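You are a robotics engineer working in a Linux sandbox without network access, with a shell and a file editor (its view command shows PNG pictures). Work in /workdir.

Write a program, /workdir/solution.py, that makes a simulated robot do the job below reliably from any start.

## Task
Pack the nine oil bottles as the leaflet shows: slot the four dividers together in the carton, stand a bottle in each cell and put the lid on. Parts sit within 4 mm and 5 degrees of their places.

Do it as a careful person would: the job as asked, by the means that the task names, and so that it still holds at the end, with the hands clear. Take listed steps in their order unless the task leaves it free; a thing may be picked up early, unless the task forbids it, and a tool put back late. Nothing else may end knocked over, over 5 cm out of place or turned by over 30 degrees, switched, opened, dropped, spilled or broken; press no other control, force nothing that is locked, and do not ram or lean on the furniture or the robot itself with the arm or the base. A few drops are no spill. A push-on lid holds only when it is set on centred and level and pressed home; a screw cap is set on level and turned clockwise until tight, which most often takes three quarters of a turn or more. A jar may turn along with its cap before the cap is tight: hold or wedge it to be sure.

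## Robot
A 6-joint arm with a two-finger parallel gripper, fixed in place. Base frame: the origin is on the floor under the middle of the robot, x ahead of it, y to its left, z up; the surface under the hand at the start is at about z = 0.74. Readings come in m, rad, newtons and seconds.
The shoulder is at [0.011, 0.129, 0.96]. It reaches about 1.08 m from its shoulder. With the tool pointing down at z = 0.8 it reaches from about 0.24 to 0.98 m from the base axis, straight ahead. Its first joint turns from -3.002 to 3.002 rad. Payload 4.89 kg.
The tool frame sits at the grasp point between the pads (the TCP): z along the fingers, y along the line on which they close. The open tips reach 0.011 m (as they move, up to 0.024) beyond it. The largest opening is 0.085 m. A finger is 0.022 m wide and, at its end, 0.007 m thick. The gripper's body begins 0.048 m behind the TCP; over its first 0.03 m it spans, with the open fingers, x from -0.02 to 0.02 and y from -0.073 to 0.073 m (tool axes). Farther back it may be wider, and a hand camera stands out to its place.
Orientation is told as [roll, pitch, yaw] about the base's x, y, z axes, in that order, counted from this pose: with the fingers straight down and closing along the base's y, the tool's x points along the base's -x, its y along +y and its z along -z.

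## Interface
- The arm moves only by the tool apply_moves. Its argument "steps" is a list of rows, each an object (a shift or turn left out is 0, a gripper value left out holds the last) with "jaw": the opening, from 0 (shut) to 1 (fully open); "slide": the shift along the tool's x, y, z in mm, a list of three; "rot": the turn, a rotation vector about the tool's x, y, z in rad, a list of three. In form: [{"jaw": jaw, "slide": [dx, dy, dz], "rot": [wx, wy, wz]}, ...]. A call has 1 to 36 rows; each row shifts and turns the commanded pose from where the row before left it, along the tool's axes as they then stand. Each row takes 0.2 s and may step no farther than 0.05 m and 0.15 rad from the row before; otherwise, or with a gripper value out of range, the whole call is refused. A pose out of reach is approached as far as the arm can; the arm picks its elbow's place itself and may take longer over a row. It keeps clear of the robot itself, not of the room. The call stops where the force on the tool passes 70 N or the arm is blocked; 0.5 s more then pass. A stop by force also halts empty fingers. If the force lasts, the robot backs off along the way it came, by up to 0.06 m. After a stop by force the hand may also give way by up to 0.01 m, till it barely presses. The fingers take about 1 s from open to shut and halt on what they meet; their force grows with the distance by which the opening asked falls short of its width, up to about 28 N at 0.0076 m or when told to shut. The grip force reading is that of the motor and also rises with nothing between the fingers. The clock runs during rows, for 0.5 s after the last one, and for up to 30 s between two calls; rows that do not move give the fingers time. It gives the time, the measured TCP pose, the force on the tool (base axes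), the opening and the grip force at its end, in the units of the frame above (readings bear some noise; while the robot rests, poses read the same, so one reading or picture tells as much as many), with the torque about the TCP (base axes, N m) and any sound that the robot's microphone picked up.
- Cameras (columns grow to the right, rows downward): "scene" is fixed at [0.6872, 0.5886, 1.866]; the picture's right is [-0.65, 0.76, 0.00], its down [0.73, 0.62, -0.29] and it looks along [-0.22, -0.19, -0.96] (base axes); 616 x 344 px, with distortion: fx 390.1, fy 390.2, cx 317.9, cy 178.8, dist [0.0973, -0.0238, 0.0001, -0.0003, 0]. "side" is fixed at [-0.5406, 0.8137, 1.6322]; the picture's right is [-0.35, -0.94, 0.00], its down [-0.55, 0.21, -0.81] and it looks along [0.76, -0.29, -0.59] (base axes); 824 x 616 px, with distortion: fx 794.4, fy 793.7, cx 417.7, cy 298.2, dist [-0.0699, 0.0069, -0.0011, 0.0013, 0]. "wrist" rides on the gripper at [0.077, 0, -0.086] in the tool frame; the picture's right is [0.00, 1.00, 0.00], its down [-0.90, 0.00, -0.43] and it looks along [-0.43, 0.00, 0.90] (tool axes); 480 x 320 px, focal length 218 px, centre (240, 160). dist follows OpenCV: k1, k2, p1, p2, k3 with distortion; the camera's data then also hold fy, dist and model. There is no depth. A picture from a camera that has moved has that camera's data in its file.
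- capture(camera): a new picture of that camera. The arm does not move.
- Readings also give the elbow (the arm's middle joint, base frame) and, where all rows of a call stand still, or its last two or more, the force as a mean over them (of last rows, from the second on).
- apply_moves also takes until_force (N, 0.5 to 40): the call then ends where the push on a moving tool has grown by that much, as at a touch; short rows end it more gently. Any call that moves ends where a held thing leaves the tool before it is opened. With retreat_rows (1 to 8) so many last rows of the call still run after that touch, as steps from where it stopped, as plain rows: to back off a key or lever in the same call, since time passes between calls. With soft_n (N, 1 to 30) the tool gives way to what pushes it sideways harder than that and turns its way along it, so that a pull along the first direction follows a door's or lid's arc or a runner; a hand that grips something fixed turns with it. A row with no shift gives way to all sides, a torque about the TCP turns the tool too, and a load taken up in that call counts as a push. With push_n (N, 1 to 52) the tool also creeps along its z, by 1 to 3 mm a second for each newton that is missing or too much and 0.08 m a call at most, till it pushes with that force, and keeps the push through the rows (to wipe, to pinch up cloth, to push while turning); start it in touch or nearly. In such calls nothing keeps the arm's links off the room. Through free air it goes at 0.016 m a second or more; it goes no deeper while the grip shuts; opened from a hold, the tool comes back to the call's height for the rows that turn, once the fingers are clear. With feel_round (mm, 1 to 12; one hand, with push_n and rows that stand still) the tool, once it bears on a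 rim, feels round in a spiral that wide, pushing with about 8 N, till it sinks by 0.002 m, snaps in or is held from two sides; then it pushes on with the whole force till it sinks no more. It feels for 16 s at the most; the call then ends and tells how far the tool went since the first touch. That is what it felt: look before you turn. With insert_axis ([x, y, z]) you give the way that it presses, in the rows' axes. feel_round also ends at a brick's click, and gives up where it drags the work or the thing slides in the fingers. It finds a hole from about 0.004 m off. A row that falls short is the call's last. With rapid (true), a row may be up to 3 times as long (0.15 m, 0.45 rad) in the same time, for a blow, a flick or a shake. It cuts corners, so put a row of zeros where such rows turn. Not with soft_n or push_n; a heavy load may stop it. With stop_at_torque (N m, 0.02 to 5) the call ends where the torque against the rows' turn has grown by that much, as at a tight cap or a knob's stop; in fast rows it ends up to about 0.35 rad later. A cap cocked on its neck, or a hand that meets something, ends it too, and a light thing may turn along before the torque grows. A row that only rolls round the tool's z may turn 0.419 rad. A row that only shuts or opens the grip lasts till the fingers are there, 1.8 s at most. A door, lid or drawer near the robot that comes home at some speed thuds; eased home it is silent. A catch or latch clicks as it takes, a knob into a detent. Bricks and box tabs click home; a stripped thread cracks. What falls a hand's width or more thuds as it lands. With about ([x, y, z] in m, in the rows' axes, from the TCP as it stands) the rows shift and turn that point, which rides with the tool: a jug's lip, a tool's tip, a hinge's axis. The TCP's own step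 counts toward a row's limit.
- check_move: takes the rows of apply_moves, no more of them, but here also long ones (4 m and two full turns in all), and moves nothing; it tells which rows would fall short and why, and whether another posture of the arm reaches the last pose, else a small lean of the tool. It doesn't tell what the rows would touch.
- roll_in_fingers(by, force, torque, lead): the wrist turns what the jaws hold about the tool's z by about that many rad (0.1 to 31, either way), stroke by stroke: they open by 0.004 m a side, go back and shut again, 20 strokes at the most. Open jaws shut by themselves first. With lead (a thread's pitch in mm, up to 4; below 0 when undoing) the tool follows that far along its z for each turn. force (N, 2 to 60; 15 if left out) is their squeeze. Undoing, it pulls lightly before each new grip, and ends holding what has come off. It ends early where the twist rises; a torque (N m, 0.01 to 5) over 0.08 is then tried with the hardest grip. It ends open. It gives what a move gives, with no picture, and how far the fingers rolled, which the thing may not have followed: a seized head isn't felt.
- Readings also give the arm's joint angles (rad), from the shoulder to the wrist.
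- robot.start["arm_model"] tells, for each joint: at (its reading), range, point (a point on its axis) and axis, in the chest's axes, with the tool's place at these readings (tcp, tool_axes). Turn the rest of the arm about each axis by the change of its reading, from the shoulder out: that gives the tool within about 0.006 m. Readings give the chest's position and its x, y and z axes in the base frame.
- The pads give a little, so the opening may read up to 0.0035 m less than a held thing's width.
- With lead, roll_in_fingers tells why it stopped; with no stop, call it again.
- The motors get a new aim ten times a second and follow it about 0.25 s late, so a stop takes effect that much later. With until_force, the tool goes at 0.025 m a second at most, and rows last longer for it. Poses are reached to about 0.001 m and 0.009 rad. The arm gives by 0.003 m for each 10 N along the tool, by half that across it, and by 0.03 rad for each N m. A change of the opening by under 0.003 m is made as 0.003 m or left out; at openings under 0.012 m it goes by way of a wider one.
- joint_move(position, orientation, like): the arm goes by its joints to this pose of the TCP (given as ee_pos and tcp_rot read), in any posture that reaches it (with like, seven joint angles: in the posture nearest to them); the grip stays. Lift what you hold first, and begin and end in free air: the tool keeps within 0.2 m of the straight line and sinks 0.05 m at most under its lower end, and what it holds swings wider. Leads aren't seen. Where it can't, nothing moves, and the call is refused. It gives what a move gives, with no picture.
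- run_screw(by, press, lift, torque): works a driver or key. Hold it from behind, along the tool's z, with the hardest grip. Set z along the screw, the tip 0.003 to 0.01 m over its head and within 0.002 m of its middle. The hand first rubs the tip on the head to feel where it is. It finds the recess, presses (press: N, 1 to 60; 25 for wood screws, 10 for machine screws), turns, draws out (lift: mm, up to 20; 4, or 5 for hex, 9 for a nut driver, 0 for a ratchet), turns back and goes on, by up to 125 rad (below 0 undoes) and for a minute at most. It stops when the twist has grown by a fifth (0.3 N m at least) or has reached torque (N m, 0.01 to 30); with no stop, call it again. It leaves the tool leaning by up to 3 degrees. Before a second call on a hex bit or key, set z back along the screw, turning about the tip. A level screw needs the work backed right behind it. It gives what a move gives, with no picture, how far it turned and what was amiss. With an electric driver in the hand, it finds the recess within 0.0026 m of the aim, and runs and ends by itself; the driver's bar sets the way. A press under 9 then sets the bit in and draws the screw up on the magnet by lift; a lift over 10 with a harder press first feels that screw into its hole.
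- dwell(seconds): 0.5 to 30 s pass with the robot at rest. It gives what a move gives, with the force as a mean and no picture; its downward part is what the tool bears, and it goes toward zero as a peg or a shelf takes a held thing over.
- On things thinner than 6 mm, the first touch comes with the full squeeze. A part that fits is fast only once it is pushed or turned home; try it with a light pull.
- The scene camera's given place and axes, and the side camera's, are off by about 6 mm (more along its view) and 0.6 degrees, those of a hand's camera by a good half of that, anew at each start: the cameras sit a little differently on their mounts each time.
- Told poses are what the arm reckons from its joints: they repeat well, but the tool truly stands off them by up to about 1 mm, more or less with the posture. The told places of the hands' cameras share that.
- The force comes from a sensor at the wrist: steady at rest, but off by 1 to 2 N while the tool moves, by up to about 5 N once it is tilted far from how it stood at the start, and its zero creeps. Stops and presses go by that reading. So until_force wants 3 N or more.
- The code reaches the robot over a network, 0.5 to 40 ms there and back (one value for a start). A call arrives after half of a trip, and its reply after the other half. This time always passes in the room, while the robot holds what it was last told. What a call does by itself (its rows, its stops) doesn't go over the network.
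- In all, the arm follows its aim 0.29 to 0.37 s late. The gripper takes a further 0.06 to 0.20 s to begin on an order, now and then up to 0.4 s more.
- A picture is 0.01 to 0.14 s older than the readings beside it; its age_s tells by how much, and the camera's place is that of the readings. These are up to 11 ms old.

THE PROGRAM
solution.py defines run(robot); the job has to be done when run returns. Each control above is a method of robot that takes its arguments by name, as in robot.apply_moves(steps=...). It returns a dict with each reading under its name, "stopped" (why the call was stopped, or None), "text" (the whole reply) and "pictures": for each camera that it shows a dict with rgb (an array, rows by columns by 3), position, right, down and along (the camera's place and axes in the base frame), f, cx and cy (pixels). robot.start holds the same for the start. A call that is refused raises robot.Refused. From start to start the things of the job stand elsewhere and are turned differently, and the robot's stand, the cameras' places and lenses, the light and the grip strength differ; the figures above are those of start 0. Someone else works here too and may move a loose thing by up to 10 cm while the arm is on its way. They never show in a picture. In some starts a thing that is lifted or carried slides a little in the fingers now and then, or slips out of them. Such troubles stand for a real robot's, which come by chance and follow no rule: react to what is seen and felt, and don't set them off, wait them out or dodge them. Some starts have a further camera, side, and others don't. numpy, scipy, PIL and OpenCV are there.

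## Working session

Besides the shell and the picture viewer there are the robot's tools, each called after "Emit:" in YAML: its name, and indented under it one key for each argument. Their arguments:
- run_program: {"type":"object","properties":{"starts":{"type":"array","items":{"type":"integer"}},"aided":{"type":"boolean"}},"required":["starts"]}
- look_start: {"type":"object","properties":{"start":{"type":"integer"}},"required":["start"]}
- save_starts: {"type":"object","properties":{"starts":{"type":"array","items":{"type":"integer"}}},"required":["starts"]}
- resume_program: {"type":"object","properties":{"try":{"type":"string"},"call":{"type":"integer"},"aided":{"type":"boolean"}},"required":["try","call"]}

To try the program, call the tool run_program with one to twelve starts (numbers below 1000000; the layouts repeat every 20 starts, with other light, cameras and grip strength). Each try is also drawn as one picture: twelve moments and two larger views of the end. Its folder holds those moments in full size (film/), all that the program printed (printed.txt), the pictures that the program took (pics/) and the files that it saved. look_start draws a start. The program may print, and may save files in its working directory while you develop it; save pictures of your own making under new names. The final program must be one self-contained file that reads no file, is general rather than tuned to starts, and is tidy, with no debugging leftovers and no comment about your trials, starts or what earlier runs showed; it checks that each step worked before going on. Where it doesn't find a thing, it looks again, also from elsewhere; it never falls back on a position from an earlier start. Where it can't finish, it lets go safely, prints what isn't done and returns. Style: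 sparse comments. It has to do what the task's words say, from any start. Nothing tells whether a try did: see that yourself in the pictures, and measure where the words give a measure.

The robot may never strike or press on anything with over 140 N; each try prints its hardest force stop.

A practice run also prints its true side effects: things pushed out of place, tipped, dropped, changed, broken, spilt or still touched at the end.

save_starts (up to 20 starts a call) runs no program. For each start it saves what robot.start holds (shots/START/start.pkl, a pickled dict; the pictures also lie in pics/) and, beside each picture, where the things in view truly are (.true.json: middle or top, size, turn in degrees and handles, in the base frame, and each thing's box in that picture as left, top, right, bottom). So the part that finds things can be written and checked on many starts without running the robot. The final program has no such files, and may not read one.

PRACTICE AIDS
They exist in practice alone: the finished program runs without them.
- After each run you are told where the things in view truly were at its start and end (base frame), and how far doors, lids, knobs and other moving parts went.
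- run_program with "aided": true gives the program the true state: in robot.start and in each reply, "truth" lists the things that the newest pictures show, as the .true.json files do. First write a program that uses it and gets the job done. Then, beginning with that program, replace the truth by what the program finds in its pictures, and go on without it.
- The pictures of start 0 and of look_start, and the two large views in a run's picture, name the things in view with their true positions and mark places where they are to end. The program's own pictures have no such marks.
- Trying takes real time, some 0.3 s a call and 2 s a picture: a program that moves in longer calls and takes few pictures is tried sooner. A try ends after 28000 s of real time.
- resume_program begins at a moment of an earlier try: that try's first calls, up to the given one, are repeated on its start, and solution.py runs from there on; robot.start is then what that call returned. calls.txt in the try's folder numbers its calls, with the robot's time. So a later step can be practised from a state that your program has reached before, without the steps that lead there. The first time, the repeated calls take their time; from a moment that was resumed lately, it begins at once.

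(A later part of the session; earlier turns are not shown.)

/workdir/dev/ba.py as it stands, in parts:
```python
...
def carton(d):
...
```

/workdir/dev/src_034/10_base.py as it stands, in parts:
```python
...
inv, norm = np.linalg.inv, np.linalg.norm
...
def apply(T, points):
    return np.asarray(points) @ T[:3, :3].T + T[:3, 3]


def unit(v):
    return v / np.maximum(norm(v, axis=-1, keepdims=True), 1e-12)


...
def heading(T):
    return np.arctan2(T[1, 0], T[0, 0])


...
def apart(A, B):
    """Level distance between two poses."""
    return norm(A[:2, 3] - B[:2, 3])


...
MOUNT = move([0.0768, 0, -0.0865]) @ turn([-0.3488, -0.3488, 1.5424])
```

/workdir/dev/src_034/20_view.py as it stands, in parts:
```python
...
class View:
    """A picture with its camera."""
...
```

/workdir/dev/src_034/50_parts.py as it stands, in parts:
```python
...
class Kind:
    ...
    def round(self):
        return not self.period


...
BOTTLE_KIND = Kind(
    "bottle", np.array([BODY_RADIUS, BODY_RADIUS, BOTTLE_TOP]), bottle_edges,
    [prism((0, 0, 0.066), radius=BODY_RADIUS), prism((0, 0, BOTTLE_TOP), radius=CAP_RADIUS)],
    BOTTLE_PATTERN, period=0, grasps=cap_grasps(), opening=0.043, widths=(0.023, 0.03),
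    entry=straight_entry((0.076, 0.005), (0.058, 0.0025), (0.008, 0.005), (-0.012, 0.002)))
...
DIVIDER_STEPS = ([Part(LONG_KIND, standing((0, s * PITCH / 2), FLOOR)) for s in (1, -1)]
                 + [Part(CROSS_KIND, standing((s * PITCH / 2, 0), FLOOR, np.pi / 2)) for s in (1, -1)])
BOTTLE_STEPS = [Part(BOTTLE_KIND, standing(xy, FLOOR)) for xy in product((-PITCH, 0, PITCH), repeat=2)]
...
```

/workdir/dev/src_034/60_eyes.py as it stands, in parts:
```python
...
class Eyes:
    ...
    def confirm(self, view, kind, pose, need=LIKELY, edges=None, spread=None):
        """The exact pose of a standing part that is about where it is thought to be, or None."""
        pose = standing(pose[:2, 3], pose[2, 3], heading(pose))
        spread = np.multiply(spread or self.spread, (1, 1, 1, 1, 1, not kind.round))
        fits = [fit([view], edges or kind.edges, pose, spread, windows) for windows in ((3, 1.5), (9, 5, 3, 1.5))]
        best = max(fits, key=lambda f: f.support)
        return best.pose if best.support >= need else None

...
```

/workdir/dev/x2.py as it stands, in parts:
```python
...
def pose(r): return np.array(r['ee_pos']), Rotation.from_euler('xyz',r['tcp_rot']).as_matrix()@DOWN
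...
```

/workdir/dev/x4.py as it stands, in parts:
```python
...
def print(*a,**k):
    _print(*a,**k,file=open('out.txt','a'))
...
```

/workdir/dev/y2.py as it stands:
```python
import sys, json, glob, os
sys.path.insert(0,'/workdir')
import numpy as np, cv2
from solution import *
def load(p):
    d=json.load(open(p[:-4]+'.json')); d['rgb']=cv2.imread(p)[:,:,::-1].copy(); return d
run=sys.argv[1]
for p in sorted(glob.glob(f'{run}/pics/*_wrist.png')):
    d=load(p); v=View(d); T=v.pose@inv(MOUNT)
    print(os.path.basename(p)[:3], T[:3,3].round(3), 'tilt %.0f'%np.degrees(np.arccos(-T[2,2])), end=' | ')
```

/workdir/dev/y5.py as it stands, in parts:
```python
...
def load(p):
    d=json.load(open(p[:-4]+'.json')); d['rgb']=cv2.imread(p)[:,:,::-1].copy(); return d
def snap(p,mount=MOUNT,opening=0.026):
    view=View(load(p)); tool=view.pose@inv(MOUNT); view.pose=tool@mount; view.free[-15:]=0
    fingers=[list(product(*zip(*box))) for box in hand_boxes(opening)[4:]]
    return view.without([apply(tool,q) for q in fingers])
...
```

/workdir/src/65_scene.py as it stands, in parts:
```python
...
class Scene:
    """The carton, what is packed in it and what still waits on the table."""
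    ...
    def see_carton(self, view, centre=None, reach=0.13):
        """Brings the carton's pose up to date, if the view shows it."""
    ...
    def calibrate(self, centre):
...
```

View /workdir/runs/037_start319/film.png

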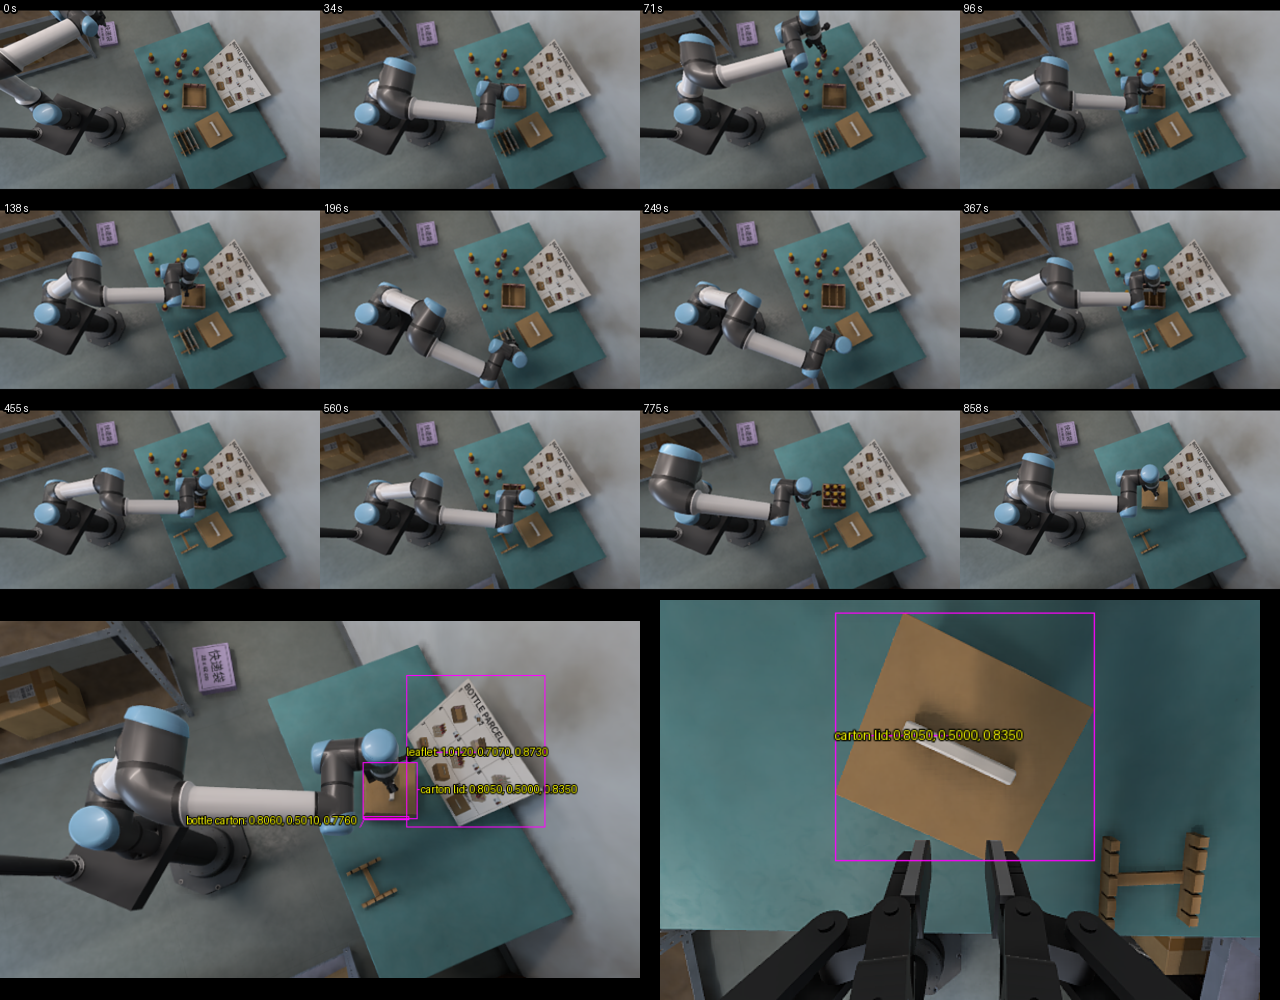

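```bash
cd /workdir/dev && cat > y11.py <<'EOF'
from y5 import *
def prep(run):
    P=sorted(glob.glob(run+'/pics/*_wrist.png'),key=lambda p:int(os.path.basename(p).split('_')[0]))[1:]
    tools=[View(load(p)).pose@inv(MOUNT) for p in P]
    eyes=Eyes(None,None); sc=Scene(None,eyes)
    views=[snap(p,opening=0.085) for p in P[:5]]
    v=views[0]; mid=apply(v.pose,[0.42*unit(np.array([0,-0.2,1]))])[0,:2]
    assert sc.see_carton(v,mid,0.3)
    sc.carton=sc.home=eyes.calibrate(views,sc.carton)
    k=[i for i,T in enumerate(tools) if 0.985<T[2,3]<1.008 and i>30 and apart(T,sc.carton)<0.2][-1]
    sc.packed=DIVIDER_STEPS+BOTTLE_STEPS
    assert sc.see_carton(snap(P[k],eyes.mount,0.043))
    return P,tools,eyes,sc,k
def offs(eyes,sc,v):
    o=[]
    for s in BOTTLE_STEPS:
        place=sc.carton@s.pose; pose=eyes.confirm(v,BOTTLE_KIND,place,edges=cap_edges)
        o.append(None if pose is None else 1000*(pose[:2,3]-place[:2,3]))
    return o
if __name__=='__main__':
    P,tools,eyes,sc,k=prep('/workdir/runs/037_start323'); ref=sc.carton
    print('carton',ref[:2,3].round(4),np.degrees(heading(ref)).round(2))
    j=min(range(9),key=lambda i:norm((ref@BOTTLE_STEPS[i].pose)[:2,3]-(0.693,0.541)))
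    for i in range(25,k+1):
        T=tools[i]
        if apart(T,ref)<0.13 and T[2,3]>0.915:
            sc.carton=ref; v=snap(P[i],eyes.mount,0.043); ok=sc.see_carton(v)
            o=offs(eyes,sc,v)
            print(os.path.basename(P[i])[:3],T[:3,3].round(4),'carton',(1000*(sc.carton-ref)[:2,3]).round(1),round(np.degrees(heading(inv(ref)@sc.carton)),2),'bottle',None if o[j] is None else o[j].round(1))
    print([x.round(1).tolist() for x in o])
    im=cv2.imread(P[k]); cv2.imwrite('/tmp/m.png',cv2.resize(im[10:230,110:370],None,fx=4,fy=4,interpolation=cv2.INTER_CUBIC))
EOF
python y11.py; cd ..; python dev/y2.py runs/037_start323 | tr '|' '\n' | tail -32 | tr '\n' '|'
```

```text
carton [0.7699 0.5492] 142.71
253 [0.8459 0.5595 0.9746] carton [-0.1 -0.1] -0.22 bottle None
264 [0.8253 0.5391 0.9231] carton [-0.2  0.1] 0.08 bottle None
281 [0.7989 0.592  0.9712] carton [0.2 0.3] -0.15 bottle None
311 [0.757  0.6256 0.9727] carton [-0.  -0.1] -0.07 bottle None
321 [0.7362 0.6236 0.924 ] carton [-0.1 -0.1] 0.0 bottle None
338 [0.8128 0.5151 0.9732] carton [-0.1 -0. ] 0.04 bottle None
349 [0.8028 0.5052 0.9266] carton [-0.2  0.3] -0.01 bottle None
367 [0.7685 0.5488 0.9715] carton [ 0.2 -0. ] 0.02 bottle None
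377 [0.762  0.5469 0.928 ] carton [-0.1  0.2] 0.01 bottle None
394 [0.7262 0.5808 0.9725] carton [ 0.  -0.3] 0.0 bottle None
405 [0.7261 0.5739 0.9288] carton [ 0.1 -0.3] 0.02 bottle None
420 [0.7805 0.4736 0.9723] carton [0.  0.5] -0.08 bottle None
431 [0.7797 0.4733 0.9283] carton [-0.1  0.2] -0.16 bottle None
448 [0.736  0.5049 0.9739] carton [0.2 0.1] -0.08 bottle None
458 [0.7354 0.5051 0.9292] carton [ 0.1 -0. ] -0.1 bottle None
475 [0.6934 0.5403 0.9714] carton [-0.1  0.2] -0.08 bottle None
485 [0.6931 0.5402 0.9277] carton [0.1 0.1] -0.05 bottle [-0.8  2.3]
488 [0.7339 0.5081 0.9973] carton [0. 0.] -0.0 bottle [-0.9  2. ]
[[0.6, 0.2], [0.7, 0.1], [0.4, 0.8], [0.8, 0.3], [-0.2, 0.3], [-1.0, -0.6], [-0.5, 1.1], [-0.2, -0.1], [-0.9, 2.0]]
 352 [0.66  0.465 0.924] tilt 5 | 356 [0.665 0.471 0.845] tilt 5 | 361 [0.665 0.471 0.969] tilt 5 | 367 [0.769 0.549 0.971] tilt 5 | 377 [0.762 0.547 0.928] tilt 5 | 382 [0.584 0.536 0.924] tilt 5 | 386 [0.588 0.541 0.845] tilt 5 | 391 [0.588 0.541 0.969] tilt 5 | 394 [0.726 0.581 0.973] tilt 5 | 405 [0.726 0.574 0.929] tilt 5 | 408 [0.27  0.72  0.925] tilt 0 | 412 [0.27  0.719 0.844] tilt 0 | 417 [0.27  0.719 0.969] tilt 0 | 420 [0.78  0.474 0.972] tilt 0 | 431 [0.78  0.473 0.928] tilt 0 | 434 [0.53  0.467 0.925] tilt 0 | 438 [0.531 0.467 0.845] tilt 0 | 443 [0.53  0.467 0.97 ] tilt 0 | 448 [0.736 0.505 0.974] tilt 0 | 458 [0.735 0.505 0.929] tilt 0 | 462 [0.331 0.588 0.925] tilt 0 | 466 [0.33  0.589 0.844] tilt 0 | 472 [0.33  0.588 0.969] tilt 0 | 475 [0.693 0.54  0.971] tilt 0 | 485 [0.693 0.54  0.928] tilt 0 | 488 [0.734 0.508 0.997] tilt 14 | 493 [0.89  0.333 0.912] tilt 25 | 497 [0.915 0.311 0.839] tilt 25 | 502 [0.915 0.311 0.963] tilt 25 | 505 [0.768 0.55  0.968] tilt 25 | 517 [0.734 0.508 1.017] tilt 14 | 
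```

View /tmp/m.png

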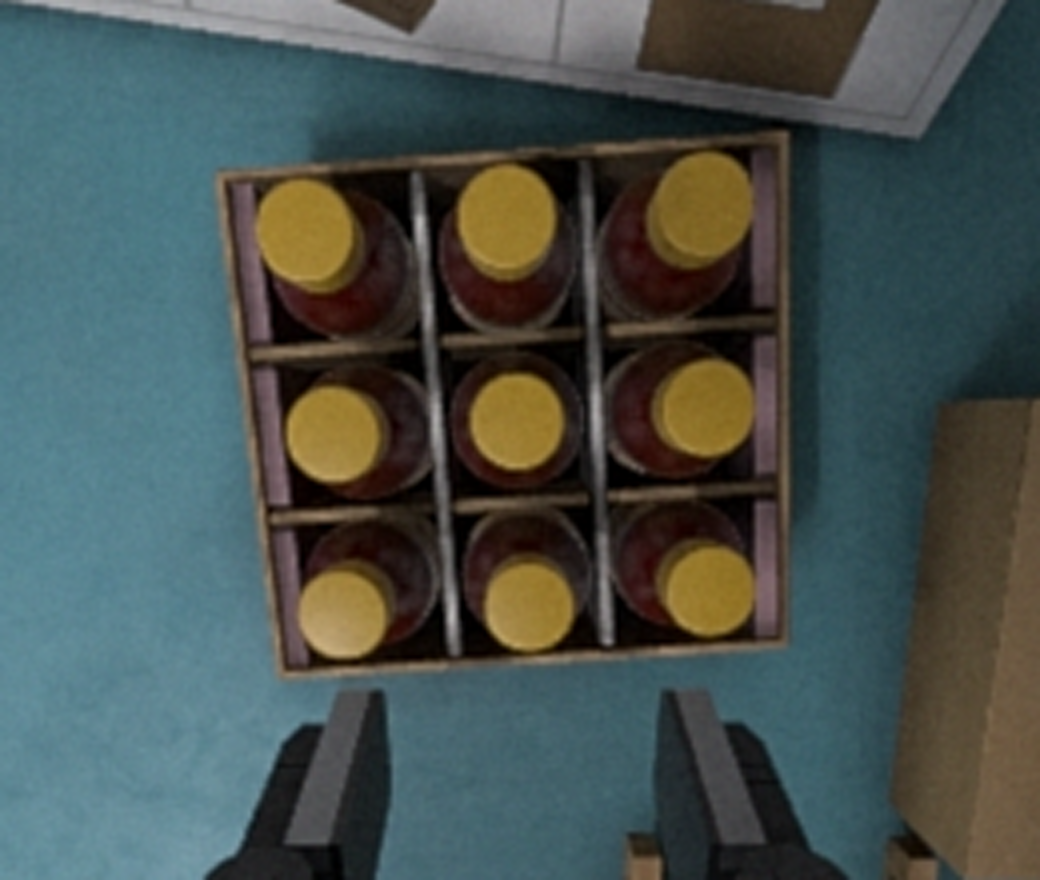

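Emit:
run_program:
  starts: [424,425,426,427,428,429,430,431,439,443,452,458]
  aided: false

```text
start 424: the program ran to its end; ended at 849 s after 452 calls; force stops 0; side effects: none; picture: runs/038_start424/film.png
truly, at the start (base frame, m): bottle carton middle [0.765, 0.328, 0.776], turned -44.0 degrees; long divider middle [0.871, 0.02, 0.778], turned -16.0 degrees; cross divider middle [0.89, 0.085, 0.778], turned -16.0 degrees; long divider middle [0.88, 0.053, 0.778], turned -16.0 degrees; cross divider middle [0.899, 0.118, 0.778], turned -16.0 degrees; oil bottle middle [0.484, 0.432, 0.794], turned -3.0 degrees; oil bottle middle [0.653, 0.622, 0.794], turned -146.0 degrees; oil bottle middle [0.523, 0.52, 0.794], turned -119.0 degrees; oil bottle middle [0.861, 0.458, 0.794], turned 153.0 degrees; oil bottle middle [0.704, 0.46, 0.794], turned -139.0 degrees; oil bottle middle [0.571, 0.278, 0.794], turned -26.0 degrees; oil bottle middle [0.613, 0.547, 0.794], turned -92.0 degrees; oil bottle middle [0.769, 0.512, 0.794], turned 135.0 degrees; oil bottle middle [0.459, 0.593, 0.794], turned 140.0 degrees; carton lid middle [1.077, 0.249, 0.789], turned 73.0 degrees
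truly, at the end (base frame, m): bottle carton middle [0.764, 0.329, 0.776], turned -45.0 degrees; long divider middle [0.745, 0.31, 0.776], turned 135.0 degrees; cross divider middle [0.745, 0.349, 0.776], turned -135.0 degrees; long divider middle [0.784, 0.349, 0.776], turned 135.0 degrees; cross divider middle [0.784, 0.31, 0.776], turned -135.0 degrees; oil bottle middle [0.765, 0.252, 0.798], turned -30.0 degrees; oil bottle middle [0.804, 0.366, 0.798], turned 165.0 degrees; oil bottle middle [0.726, 0.367, 0.798], turned -167.0 degrees; oil bottle middle [0.687, 0.328, 0.798], turned 123.0 degrees; oil bottle middle [0.765, 0.406, 0.798], turned -174.0 degrees; oil bottle middle [0.726, 0.291, 0.798], turned -60.0 degrees; oil bottle middle [0.804, 0.29, 0.798], turned -116.0 degrees; oil bottle middle [0.842, 0.329, 0.798], turned 122.0 degrees; oil bottle middle [0.766, 0.329, 0.798], turned 80.0 degrees; carton lid middle [0.766, 0.328, 0.835], turned 135.0 degrees; divider stand middle [0.885, 0.068, 0.752], turned -16.0 degrees
Done: the dividers and the nine bottles are in the carton, and the lid is on.

start 425: the program ran to its end; ended at 917 s after 542 calls; force stops 0; side effects: none; picture: runs/038_start425/film.png
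truly, at the start (base frame, m): bottle carton middle [0.592, 0.341, 0.776], turned -108.0 degrees; long divider middle [0.75, 0.061, 0.778], turned -18.0 degrees; cross divider middle [0.771, 0.126, 0.778], turned -18.0 degrees; long divider middle [0.761, 0.093, 0.778], turned -18.0 degrees; cross divider middle [0.782, 0.158, 0.778], turned -18.0 degrees; oil bottle middle [0.431, 0.487, 0.794], turned 172.0 degrees; oil bottle middle [0.346, 0.605, 0.794], turned 30.0 degrees; oil bottle middle [0.379, 0.396, 0.794], turned -176.0 degrees; oil bottle middle [0.48, 0.572, 0.794], turned -13.0 degrees; oil bottle middle [0.618, 0.592, 0.794], turned 45.0 degrees; oil bottle middle [0.539, 0.652, 0.794], turned 166.0 degrees; oil bottle middle [0.73, 0.458, 0.794], turned -116.0 degrees; oil bottle middle [0.563, 0.793, 0.794], turned 75.0 degrees; oil bottle middle [0.237, 0.608, 0.794], turned 99.0 degrees; carton lid middle [0.966, 0.274, 0.789], turned -118.0 degrees
truly, at the end (base frame, m): bottle carton middle [0.592, 0.344, 0.776], turned -108.0 degrees; long divider middle [0.566, 0.352, 0.776], turned 72.0 degrees; cross divider middle [0.601, 0.37, 0.776], turned 162.0 degrees; long divider middle [0.619, 0.335, 0.776], turned 72.0 degrees; cross divider middle [0.584, 0.317, 0.776], turned 162.0 degrees; oil bottle middle [0.575, 0.29, 0.798], turned 135.0 degrees; oil bottle middle [0.609, 0.396, 0.798], turned -28.0 degrees; oil bottle middle [0.557, 0.414, 0.798], turned 143.0 degrees; oil bottle middle [0.629, 0.274, 0.798], turned -41.0 degrees; oil bottle middle [0.663, 0.379, 0.798], turned 31.0 degrees; oil bottle middle [0.523, 0.307, 0.798], turned -93.0 degrees; oil bottle middle [0.645, 0.327, 0.798], turned -118.0 degrees; oil bottle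 middle [0.539, 0.361, 0.798], turned 40.0 degrees; oil bottle middle [0.592, 0.344, 0.798], turned 59.0 degrees; carton lid middle [0.592, 0.342, 0.835], turned -108.0 degrees; divider stand middle [0.766, 0.11, 0.752], turned -18.0 degrees
Setback: the bottle slipped out of the fingers.
Done: the dividers and the nine bottles are in the carton, and the lid is on.

start 426: the program ran to its end; ended at 748 s after 443 calls; force stops 0; side effects: none; picture: runs/038_start426/film.png
truly, at the start (base frame, m): bottle carton middle [0.725, 0.295, 0.776], turned -145.0 degrees; long divider middle [0.745, 0.008, 0.778], turned -48.0 degrees; cross divider middle [0.796, 0.054, 0.778], turned -48.0 degrees; long divider middle [0.771, 0.031, 0.778], turned -48.0 degrees; cross divider middle [0.821, 0.077, 0.778], turned -48.0 degrees; oil bottle middle [0.445, 0.631, 0.794], turned 50.0 degrees; oil bottle middle [0.484, 0.303, 0.794], turned -148.0 degrees; oil bottle middle [0.437, 0.401, 0.794], turned 105.0 degrees; oil bottle middle [0.344, 0.438, 0.794], turned -159.0 degrees; oil bottle middle [0.479, 0.477, 0.794], turned -144.0 degrees; oil bottle middle [0.401, 0.517, 0.794], turned -117.0 degrees; oil bottle middle [0.591, 0.518, 0.794], turned 44.0 degrees; oil bottle middle [0.622, 0.577, 0.794], turned 135.0 degrees; oil bottle middle [0.523, 0.559, 0.794], turned 99.0 degrees; carton lid middle [1.047, 0.265, 0.789], turned -51.0 degrees
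truly, at the end (base frame, m): bottle carton middle [0.725, 0.298, 0.776], turned -145.0 degrees; long divider middle [0.71, 0.32, 0.776], turned 35.0 degrees; cross divider middle [0.748, 0.313, 0.776], turned 125.0 degrees; long divider middle [0.742, 0.275, 0.776], turned -145.0 degrees; cross divider middle [0.704, 0.282, 0.776], turned 126.0 degrees; oil bottle middle [0.713, 0.221, 0.798], turned 10.0 degrees; oil bottle middle [0.649, 0.31, 0.798], turned -112.0 degrees; oil bottle middle [0.74, 0.375, 0.798], turned 130.0 degrees; oil bottle middle [0.693, 0.343, 0.798], turned -145.0 degrees; oil bottle middle [0.725, 0.299, 0.798], turned -125.0 degrees; oil bottle middle [0.68, 0.266, 0.798], turned -108.0 degrees; oil bottle middle [0.757, 0.253, 0.798], turned 20.0 degrees; oil bottle middle [0.802, 0.284, 0.798], turned 111.0 degrees; oil bottle middle [0.771, 0.33, 0.798], turned 117.0 degrees; carton lid middle [0.726, 0.298, 0.835], turned 35.0 degrees; divider stand middle [0.783, 0.043, 0.752], turned -48.0 degrees
Done: the dividers and the nine bottles are in the carton, and the lid is on.

start 427: the program ran to its end; ended at 865 s after 461 calls; force stops 0; side effects: none; picture: runs/038_start427/film.png
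truly, at the start (base frame, m): bottle carton middle [0.652, 0.341, 0.776], turned 141.0 degrees; long divider middle [0.668, 0.082, 0.778], turned -45.0 degrees; cross divider middle [0.716, 0.13, 0.778], turned -45.0 degrees; long divider middle [0.692, 0.106, 0.778], turned -45.0 degrees; cross divider middle [0.74, 0.154, 0.778], turned -45.0 degrees; oil bottle middle [0.409, 0.398, 0.794], turned 149.0 degrees; oil bottle middle [0.333, 0.464, 0.794], turned -123.0 degrees; oil bottle middle [0.504, 0.271, 0.794], turned 105.0 degrees; oil bottle middle [0.627, 0.597, 0.794], turned 44.0 degrees; oil bottle middle [0.511, 0.511, 0.794], turned 9.0 degrees; oil bottle middle [0.752, 0.497, 0.794], turned 37.0 degrees; oil bottle middle [0.383, 0.529, 0.794], turned -169.0 degrees; oil bottle middle [0.352, 0.618, 0.794], turned -147.0 degrees; oil bottle middle [0.536, 0.641, 0.794], turned -95.0 degrees; carton lid middle [0.916, 0.211, 0.789], turned -55.0 degrees; divider stand middle [0.704, 0.118, 0.752], turned -45.0 degrees
truly, at the end (base frame, m): bottle carton middle [0.651, 0.342, 0.776], turned 140.0 degrees; long divider middle [0.634, 0.322, 0.776], turned 140.0 degrees; cross divider middle [0.631, 0.36, 0.776], turned -130.0 degrees; long divider middle [0.669, 0.364, 0.776], turned 140.0 degrees; cross divider middle [0.672, 0.325, 0.776], turned -130.0 degrees; oil bottle middle [0.616, 0.3, 0.798], turned 101.0 degrees; oil bottle middle [0.659, 0.265, 0.798], turned -159.0 degrees; oil bottle middle [0.574, 0.334, 0.798], turned 78.0 degrees; oil bottle middle [0.687, 0.385, 0.798], turned 0.0 degrees; oil bottle middle [0.652, 0.343, 0.798], turned -38.0 degrees; oil bottle middle [0.729, 0.35, 0.798], turned 29.0 degrees; oil bottle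 middle [0.61, 0.379, 0.798], turned 138.0 degrees; oil bottle middle [0.693, 0.309, 0.798], turned 174.0 degrees; oil bottle middle [0.645, 0.421, 0.798], turned -141.0 degrees; carton lid middle [0.651, 0.344, 0.835], turned -40.0 degrees; divider stand middle [0.704, 0.119, 0.752], turned -45.0 degrees
Done: the dividers and the nine bottles are in the carton, and the lid is on.

start 428: the program ran to its end; ended at 855 s after 461 calls; force stops 0; side effects: none; picture: runs/038_start428/film.png
truly, at the start (base frame, m): bottle carton middle [0.699, 0.34, 0.776], turned -42.0 degrees; long divider middle [0.706, 0.059, 0.778], turned -59.0 degrees; cross divider middle [0.765, 0.094, 0.778], turned -59.0 degrees; long divider middle [0.735, 0.076, 0.778], turned -59.0 degrees; cross divider middle [0.794, 0.111, 0.778], turned -59.0 degrees; oil bottle middle [0.773, 0.493, 0.794], turned 22.0 degrees; oil bottle middle [0.286, 0.564, 0.794], turned -53.0 degrees; oil bottle middle [0.553, 0.478, 0.794], turned 163.0 degrees; oil bottle middle [0.399, 0.413, 0.794], turned -23.0 degrees; oil bottle middle [0.615, 0.219, 0.794], turned -51.0 degrees; oil bottle middle [0.526, 0.265, 0.794], turned 134.0 degrees; oil bottle middle [0.532, 0.692, 0.794], turned -176.0 degrees; oil bottle middle [0.568, 0.612, 0.794], turned 5.0 degrees; oil bottle middle [0.346, 0.659, 0.794], turned 81.0 degrees; carton lid middle [1.029, 0.199, 0.789], turned 20.0 degrees; divider stand middle [0.75, 0.085, 0.752], turned -59.0 degrees
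truly, at the end (base frame, m): bottle carton middle [0.698, 0.341, 0.776], turned -42.0 degrees; long divider middle [0.679, 0.321, 0.776], turned -42.0 degrees; cross divider middle [0.678, 0.36, 0.776], turned -132.0 degrees; long divider middle [0.716, 0.362, 0.776], turned 138.0 degrees; cross divider middle [0.718, 0.323, 0.776], turned -132.0 degrees; oil bottle middle [0.775, 0.345, 0.798], turned 12.0 degrees; oil bottle middle [0.657, 0.378, 0.798], turned -117.0 degrees; oil bottle middle [0.698, 0.34, 0.798], turned 119.0 degrees; oil bottle middle [0.621, 0.336, 0.798], turned -72.0 degrees; oil bottle middle [0.702, 0.264, 0.798], turned -50.0 degrees; oil bottle middle [0.661, 0.301, 0.798], turned 102.0 degrees; oil bottle middle [0.734, 0.381, 0.798], turned 128.0 degrees; oil bottle middle [0.693, 0.419, 0.798], turned -41.0 degrees; oil bottle middle [0.739, 0.305, 0.798], turned 38.0 degrees; carton lid middle [0.698, 0.34, 0.835], turned -42.0 degrees; divider stand middle [0.75, 0.085, 0.752], turned -59.0 degrees
Done: the dividers and the nine bottles are in the carton, and the lid is on.

start 429: the program ran to its end; ended at 735 s after 445 calls; force stops 0; side effects: none; picture: runs/038_start429/film.png
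truly, at the start (base frame, m): bottle carton middle [0.657, 0.401, 0.776], turned -75.0 degrees; long divider middle [0.752, 0.099, 0.778], turned -24.0 degrees; cross divider middle [0.78, 0.162, 0.778], turned -24.0 degrees; long divider middle [0.766, 0.131, 0.778], turned -24.0 degrees; cross divider middle [0.793, 0.193, 0.778], turned -24.0 degrees; oil bottle middle [0.49, 0.338, 0.794], turned -145.0 degrees; oil bottle middle [0.5, 0.499, 0.794], turned -95.0 degrees; oil bottle middle [0.316, 0.572, 0.794], turned 135.0 degrees; oil bottle middle [0.744, 0.557, 0.794], turned -150.0 degrees; oil bottle middle [0.416, 0.424, 0.794], turned -155.0 degrees; oil bottle middle [0.508, 0.603, 0.794], turned 60.0 degrees; oil bottle middle [0.34, 0.477, 0.794], turned -173.0 degrees; oil bottle middle [0.366, 0.728, 0.794], turned -85.0 degrees; oil bottle middle [0.404, 0.559, 0.794], turned 44.0 degrees; carton lid middle [1.01, 0.345, 0.789], turned 169.0 degrees; divider stand middle [0.773, 0.146, 0.752], turned -24.0 degrees
truly, at the end (base frame, m): bottle carton middle [0.657, 0.403, 0.776], turned -76.0 degrees; long divider middle [0.631, 0.396, 0.776], turned 104.0 degrees; cross divider middle [0.65, 0.429, 0.776], turned -166.0 degrees; long divider middle [0.684, 0.409, 0.776], turned 104.0 degrees; cross divider middle [0.664, 0.376, 0.776], turned -166.0 degrees; oil bottle middle [0.617, 0.337, 0.798], turned -138.0 degrees; oil bottle middle [0.643, 0.455, 0.798], turned -106.0 degrees; oil bottle middle [0.67, 0.349, 0.798], turned 113.0 degrees; oil bottle middle [0.697, 0.469, 0.798], turned -153.0 degrees; oil bottle middle [0.591, 0.443, 0.798], turned -165.0 degrees; oil bottle middle [0.724, 0.363, 0.798], turned 50.0 degrees; oil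 bottle middle [0.605, 0.388, 0.798], turned 177.0 degrees; oil bottle middle [0.711, 0.417, 0.798], turned -106.0 degrees; oil bottle middle [0.656, 0.402, 0.798], turned 33.0 degrees; carton lid middle [0.656, 0.403, 0.835], turned 104.0 degrees; divider stand middle [0.773, 0.145, 0.752], turned -23.0 degrees
Done: the dividers and the nine bottles are in the carton, and the lid is on.

start 430: the program ran to its end; ended at 885 s after 473 calls; force stops 0; side effects: none; picture: runs/038_start430/film.png
truly, at the start (base frame, m): bottle carton middle [0.647, 0.407, 0.776], turned 69.0 degrees; long divider middle [0.669, 0.083, 0.778], turned -48.0 degrees; cross divider middle [0.72, 0.129, 0.778], turned -48.0 degrees; long divider middle [0.694, 0.106, 0.778], turned -48.0 degrees; cross divider middle [0.745, 0.151, 0.778], turned -48.0 degrees; oil bottle middle [0.439, 0.742, 0.794], turned 146.0 degrees; oil bottle middle [0.317, 0.78, 0.794], turned -49.0 degrees; oil bottle middle [0.369, 0.515, 0.794], turned 102.0 degrees; oil bottle middle [0.261, 0.553, 0.794], turned 63.0 degrees; oil bottle middle [0.467, 0.34, 0.794], turned -96.0 degrees; oil bottle middle [0.505, 0.623, 0.794], turned -82.0 degrees; oil bottle middle [0.581, 0.577, 0.794], turned -171.0 degrees; oil bottle middle [0.341, 0.662, 0.794], turned -20.0 degrees; oil bottle middle [0.414, 0.413, 0.794], turned 168.0 degrees; carton lid middle [0.94, 0.327, 0.789], turned 16.0 degrees
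truly, at the end (base frame, m): bottle carton middle [0.645, 0.41, 0.776], turned 69.0 degrees; long divider middle [0.62, 0.42, 0.776], turned 69.0 degrees; cross divider middle [0.656, 0.436, 0.776], turned 158.0 degrees; long divider middle [0.671, 0.4, 0.776], turned 69.0 degrees; cross divider middle [0.636, 0.384, 0.776], turned 159.0 degrees; oil bottle middle [0.716, 0.441, 0.798], turned 117.0 degrees; oil bottle middle [0.697, 0.391, 0.798], turned -89.0 degrees; oil bottle middle [0.625, 0.36, 0.798], turned 46.0 degrees; oil bottle middle [0.614, 0.482, 0.798], turned 5.0 degrees; oil bottle middle [0.574, 0.379, 0.798], turned -128.0 degrees; oil bottle middle [0.666, 0.461, 0.798], turned -128.0 degrees; oil bottle middle [0.677, 0.339, 0.798], turned 170.0 degrees; oil bottle middle [0.644, 0.409, 0.798], turned -80.0 degrees; oil bottle middle [0.594, 0.43, 0.798], turned 129.0 degrees; carton lid middle [0.645, 0.411, 0.835], turned 68.0 degrees; divider stand middle [0.709, 0.119, 0.752], turned -49.0 degrees
Done: the dividers and the nine bottles are in the carton, and the lid is on.

start 431: the program ran to its end; ended at 770 s after 443 calls; force stops 0; side effects: none; picture: runs/038_start431/film.png
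truly, at the start (base frame, m): bottle carton middle [0.619, 0.539, 0.776], turned -140.0 degrees; long divider middle [0.735, 0.096, 0.778], turned -47.0 degrees; cross divider middle [0.785, 0.143, 0.778], turned -47.0 degrees; long divider middle [0.76, 0.12, 0.778], turned -47.0 degrees; cross divider middle [0.81, 0.166, 0.778], turned -47.0 degrees; oil bottle middle [0.638, 0.273, 0.794], turned -161.0 degrees; oil bottle middle [0.417, 0.67, 0.794], turned 53.0 degrees; oil bottle middle [0.344, 0.756, 0.794], turned 121.0 degrees; oil bottle middle [0.796, 0.481, 0.794], turned -145.0 degrees; oil bottle middle [0.353, 0.605, 0.794], turned 62.0 degrees; oil bottle middle [0.478, 0.761, 0.794], turned 171.0 degrees; oil bottle middle [0.395, 0.502, 0.794], turned -31.0 degrees; oil bottle middle [0.51, 0.845, 0.794], turned 120.0 degrees; oil bottle middle [0.225, 0.64, 0.794], turned -170.0 degrees; carton lid middle [0.882, 0.322, 0.789], turned -20.0 degrees; divider stand middle [0.772, 0.131, 0.752], turned -47.0 degrees
truly, at the end (base frame, m): bottle carton middle [0.62, 0.542, 0.776], turned -140.0 degrees; long divider middle [0.604, 0.563, 0.776], turned 40.0 degrees; cross divider middle [0.642, 0.559, 0.776], turned 129.0 degrees; long divider middle [0.638, 0.521, 0.776], turned -140.0 degrees; cross divider middle [0.6, 0.524, 0.776], turned 130.0 degrees; oil bottle middle [0.698, 0.534, 0.798], turned -116.0 degrees; oil bottle middle [0.662, 0.577, 0.798], turned 64.0 degrees; oil bottle middle [0.544, 0.548, 0.798], turned 100.0 degrees; oil bottle middle [0.628, 0.618, 0.798], turned -131.0 degrees; oil bottle middle [0.622, 0.542, 0.798], turned 70.0 degrees; oil bottle middle [0.585, 0.583, 0.798], turned 158.0 degrees; oil bottle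 middle [0.656, 0.499, 0.798], turned -18.0 degrees; oil bottle middle [0.613, 0.463, 0.798], turned 127.0 degrees; oil bottle middle [0.579, 0.506, 0.798], turned -173.0 degrees; carton lid middle [0.62, 0.542, 0.835], turned -140.0 degrees; leaflet middle [0.88, 0.686, 0.873], turned -45.0 degrees
Done: the dividers and the nine bottles are in the carton, and the lid is on.

start 439: the program ran to its end; ended at 802 s after 473 calls; force stops 0; side effects: none; picture: runs/038_start439/film.png
truly, at the start (base frame, m): bottle carton middle [0.808, 0.504, 0.776], turned -70.0 degrees; long divider middle [0.837, 0.136, 0.778], turned -42.0 degrees; cross divider middle [0.882, 0.187, 0.778], turned -42.0 degrees; long divider middle [0.859, 0.161, 0.778], turned -42.0 degrees; cross divider middle [0.904, 0.212, 0.778], turned -42.0 degrees; oil bottle middle [0.567, 0.538, 0.794], turned -87.0 degrees; oil bottle middle [0.478, 0.572, 0.794], turned -87.0 degrees; oil bottle middle [0.614, 0.796, 0.794], turned -20.0 degrees; oil bottle middle [0.592, 0.708, 0.794], turned -15.0 degrees; oil bottle middle [0.611, 0.438, 0.794], turned -107.0 degrees; oil bottle middle [0.753, 0.693, 0.794], turned 109.0 degrees; oil bottle middle [0.639, 0.335, 0.794], turned 111.0 degrees; oil bottle middle [0.382, 0.666, 0.794], turned -100.0 degrees; oil bottle middle [0.641, 0.624, 0.794], turned 12.0 degrees; carton lid middle [1.016, 0.325, 0.789], turned -40.0 degrees
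truly, at the end (base frame, m): bottle carton middle [0.802, 0.503, 0.776], turned -70.0 degrees; long divider middle [0.776, 0.494, 0.776], turned 109.0 degrees; cross divider middle [0.793, 0.528, 0.776], turned -161.0 degrees; long divider middle [0.827, 0.512, 0.776], turned -71.0 degrees; cross divider middle [0.81, 0.477, 0.776], turned 20.0 degrees; oil bottle middle [0.821, 0.452, 0.798], turned -75.0 degrees; oil bottle middle [0.732, 0.536, 0.798], turned -103.0 degrees; oil bottle middle [0.835, 0.573, 0.798], turned -39.0 degrees; oil bottle middle [0.871, 0.47, 0.798], turned -10.0 degrees; oil bottle middle [0.75, 0.485, 0.798], turned -96.0 degrees; oil bottle middle [0.853, 0.522, 0.798], turned 125.0 degrees; oil bottle middle [0.769, 0.433, 0.798], turned 127.0 degrees; oil bottle middle [0.803, 0.503, 0.798], turned -115.0 degrees; oil bottle middle [0.784, 0.554, 0.798], turned 2.0 degrees; carton lid middle [0.801, 0.501, 0.835], turned -70.0 degrees; leaflet middle [1.012, 0.707, 0.873], turned -43.0 degrees
Done: the dividers and the nine bottles are in the carton, and the lid is on.

start 443: the program ran to its end; ended at 848 s after 464 calls; force stops 0; side effects: none; picture: runs/038_start443/film.png
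truly, at the start (base frame, m): bottle carton middle [0.776, 0.552, 0.776], turned 136.0 degrees; long divider middle [0.657, 0.244, 0.778], turned -42.0 degrees; cross divider middle [0.702, 0.295, 0.778], turned -42.0 degrees; long divider middle [0.679, 0.27, 0.778], turned -42.0 degrees; cross divider middle [0.725, 0.32, 0.778], turned -42.0 degrees; oil bottle middle [0.543, 0.661, 0.794], turned 18.0 degrees; oil bottle middle [0.271, 0.719, 0.794], turned -14.0 degrees; oil bottle middle [0.531, 0.467, 0.794], turned 37.0 degrees; oil bottle middle [0.667, 0.47, 0.794], turned 130.0 degrees; oil bottle middle [0.589, 0.541, 0.794], turned -81.0 degrees; oil bottle middle [0.331, 0.588, 0.794], turned 123.0 degrees; oil bottle middle [0.648, 0.706, 0.794], turned -141.0 degrees; oil bottle middle [0.536, 0.921, 0.794], turned 31.0 degrees; oil bottle middle [0.425, 0.788, 0.794], turned -6.0 degrees; carton lid middle [0.917, 0.31, 0.789], turned 137.0 degrees
truly, at the end (base frame, m): bottle carton middle [0.769, 0.549, 0.776], turned 143.0 degrees; long divider middle [0.752, 0.528, 0.776], turned -37.0 degrees; cross divider middle [0.747, 0.566, 0.776], turned -128.0 degrees; long divider middle [0.785, 0.571, 0.776], turned 143.0 degrees; cross divider middle [0.79, 0.533, 0.776], turned -127.0 degrees; oil bottle middle [0.813, 0.516, 0.798], turned -2.0 degrees; oil bottle middle [0.781, 0.472, 0.798], turned -54.0 degrees; oil bottle middle [0.735, 0.505, 0.798], turned 1.0 degrees; oil bottle middle [0.77, 0.548, 0.798], turned 102.0 degrees; oil bottle middle [0.725, 0.583, 0.798], turned -42.0 degrees; oil bottle middle [0.692, 0.54, 0.798], turned 141.0 degrees; oil bottle middle [0.846, 0.559, 0.798], turned -155.0 degrees; oil bottle middle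 [0.804, 0.593, 0.798], turned -38.0 degrees; oil bottle middle [0.758, 0.626, 0.798], turned -73.0 degrees; carton lid middle [0.768, 0.549, 0.835], turned 143.0 degrees; leaflet middle [0.891, 0.749, 0.873], turned -49.0 degrees
Done: the dividers and the nine bottles are in the carton, and the lid is on.

start 452: the program ran to its end; ended at 956 s after 546 calls; force stops 0; side effects: none; picture: runs/038_start452/film.png
truly, at the start (base frame, m): bottle carton middle [0.724, 0.6, 0.776], turned -132.0 degrees; long divider middle [0.722, 0.176, 0.778], turned -41.0 degrees; cross divider middle [0.767, 0.227, 0.778], turned -41.0 degrees; long divider middle [0.744, 0.202, 0.778], turned -41.0 degrees; cross divider middle [0.789, 0.253, 0.778], turned -41.0 degrees; oil bottle middle [0.608, 0.329, 0.794], turned -82.0 degrees; oil bottle middle [0.547, 0.602, 0.794], turned -45.0 degrees; oil bottle middle [0.325, 0.888, 0.794], turned 180.0 degrees; oil bottle middle [0.374, 0.658, 0.794], turned -176.0 degrees; oil bottle middle [0.383, 0.802, 0.794], turned -161.0 degrees; oil bottle middle [0.468, 0.58, 0.794], turned 86.0 degrees; oil bottle middle [0.681, 0.426, 0.794], turned -108.0 degrees; oil bottle middle [0.292, 0.721, 0.794], turned -22.0 degrees; oil bottle middle [0.593, 0.804, 0.794], turned 7.0 degrees; carton lid middle [0.897, 0.389, 0.789], turned 74.0 degrees
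truly, at the end (base frame, m): bottle carton middle [0.724, 0.601, 0.776], turned -125.0 degrees; long divider middle [0.702, 0.617, 0.776], turned -125.0 degrees; cross divider middle [0.74, 0.624, 0.776], turned -35.0 degrees; long divider middle [0.747, 0.586, 0.776], turned 55.0 degrees; cross divider middle [0.709, 0.578, 0.776], turned 145.0 degrees; oil bottle middle [0.68, 0.633, 0.798], turned -24.0 degrees; oil bottle middle [0.756, 0.646, 0.798], turned -96.0 degrees; oil bottle middle [0.769, 0.57, 0.798], turned 145.0 degrees; oil bottle middle [0.711, 0.679, 0.798], turned 127.0 degrees; oil bottle middle [0.738, 0.526, 0.798], turned 168.0 degrees; oil bottle middle [0.647, 0.588, 0.798], turned 52.0 degrees; oil bottle middle [0.693, 0.557, 0.798], turned -58.0 degrees; oil bottle middle [0.725, 0.601, 0.798], turned -7.0 degrees; oil bottle middle [0.801, 0.614, 0.798], turned -12.0 degrees; carton lid middle [0.724, 0.6, 0.835], turned 56.0 degrees; leaflet middle [0.904, 0.734, 0.873], turned -43.0 degrees
Setback: the arm stopped on its way: stopped in row 11: the held thing left the tool; the commanded pose is now the measured one.
Done: the dividers and the nine bottles are in the carton, and the lid is on.

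start 458: the program ran to its end; ended at 768 s after 447 calls; force stops 0; side effects: none; picture: runs/038_start458/film.png
truly, at the start (base frame, m): bottle carton middle [0.713, 0.537, 0.776], turned -45.0 degrees; long divider middle [0.826, 0.066, 0.778], turned -51.0 degrees; cross divider middle [0.879, 0.109, 0.778], turned -51.0 degrees; long divider middle [0.853, 0.087, 0.778], turned -51.0 degrees; cross divider middle [0.906, 0.13, 0.778], turned -51.0 degrees; oil bottle middle [0.758, 0.233, 0.794], turned -102.0 degrees; oil bottle middle [0.498, 0.44, 0.794], turned -151.0 degrees; oil bottle middle [0.368, 0.525, 0.794], turned -177.0 degrees; oil bottle middle [0.521, 0.616, 0.794], turned 46.0 degrees; oil bottle middle [0.355, 0.657, 0.794], turned 136.0 degrees; oil bottle middle [0.681, 0.317, 0.794], turned 55.0 degrees; oil bottle middle [0.478, 0.555, 0.794], turned -24.0 degrees; oil bottle middle [0.498, 0.693, 0.794], turned 114.0 degrees; oil bottle middle [0.703, 0.718, 0.794], turned 133.0 degrees; carton lid middle [1.005, 0.245, 0.789], turned 38.0 degrees
truly, at the end (base frame, m): bottle carton middle [0.712, 0.538, 0.776], turned -46.0 degrees; long divider middle [0.692, 0.52, 0.776], turned 134.0 degrees; cross divider middle [0.693, 0.559, 0.776], turned -137.0 degrees; long divider middle [0.732, 0.558, 0.776], turned 134.0 degrees; cross divider middle [0.731, 0.52, 0.776], turned -136.0 degrees; oil bottle middle [0.751, 0.499, 0.798], turned -85.0 degrees; oil bottle middle [0.673, 0.502, 0.798], turned -114.0 degrees; oil bottle middle [0.635, 0.541, 0.798], turned -164.0 degrees; oil bottle middle [0.716, 0.615, 0.798], turned 65.0 degrees; oil bottle middle [0.713, 0.539, 0.798], turned 153.0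 degrees; oil bottle middle [0.676, 0.578, 0.798], turned 99.0 degrees; oil bottle middle [0.711, 0.461, 0.798], turned -41.0 degrees; oil bottle middle [0.752, 0.575, 0.798], turned 53.0 degrees; oil bottle middle [0.791, 0.537, 0.798], turned 121.0 degrees; carton lid middle [0.713, 0.538, 0.835], turned -47.0 degrees; leaflet middle [0.996, 0.64, 0.873], turned -47.0 degrees
Done: the dividers and the nine bottles are in the carton, and the lid is on.
```

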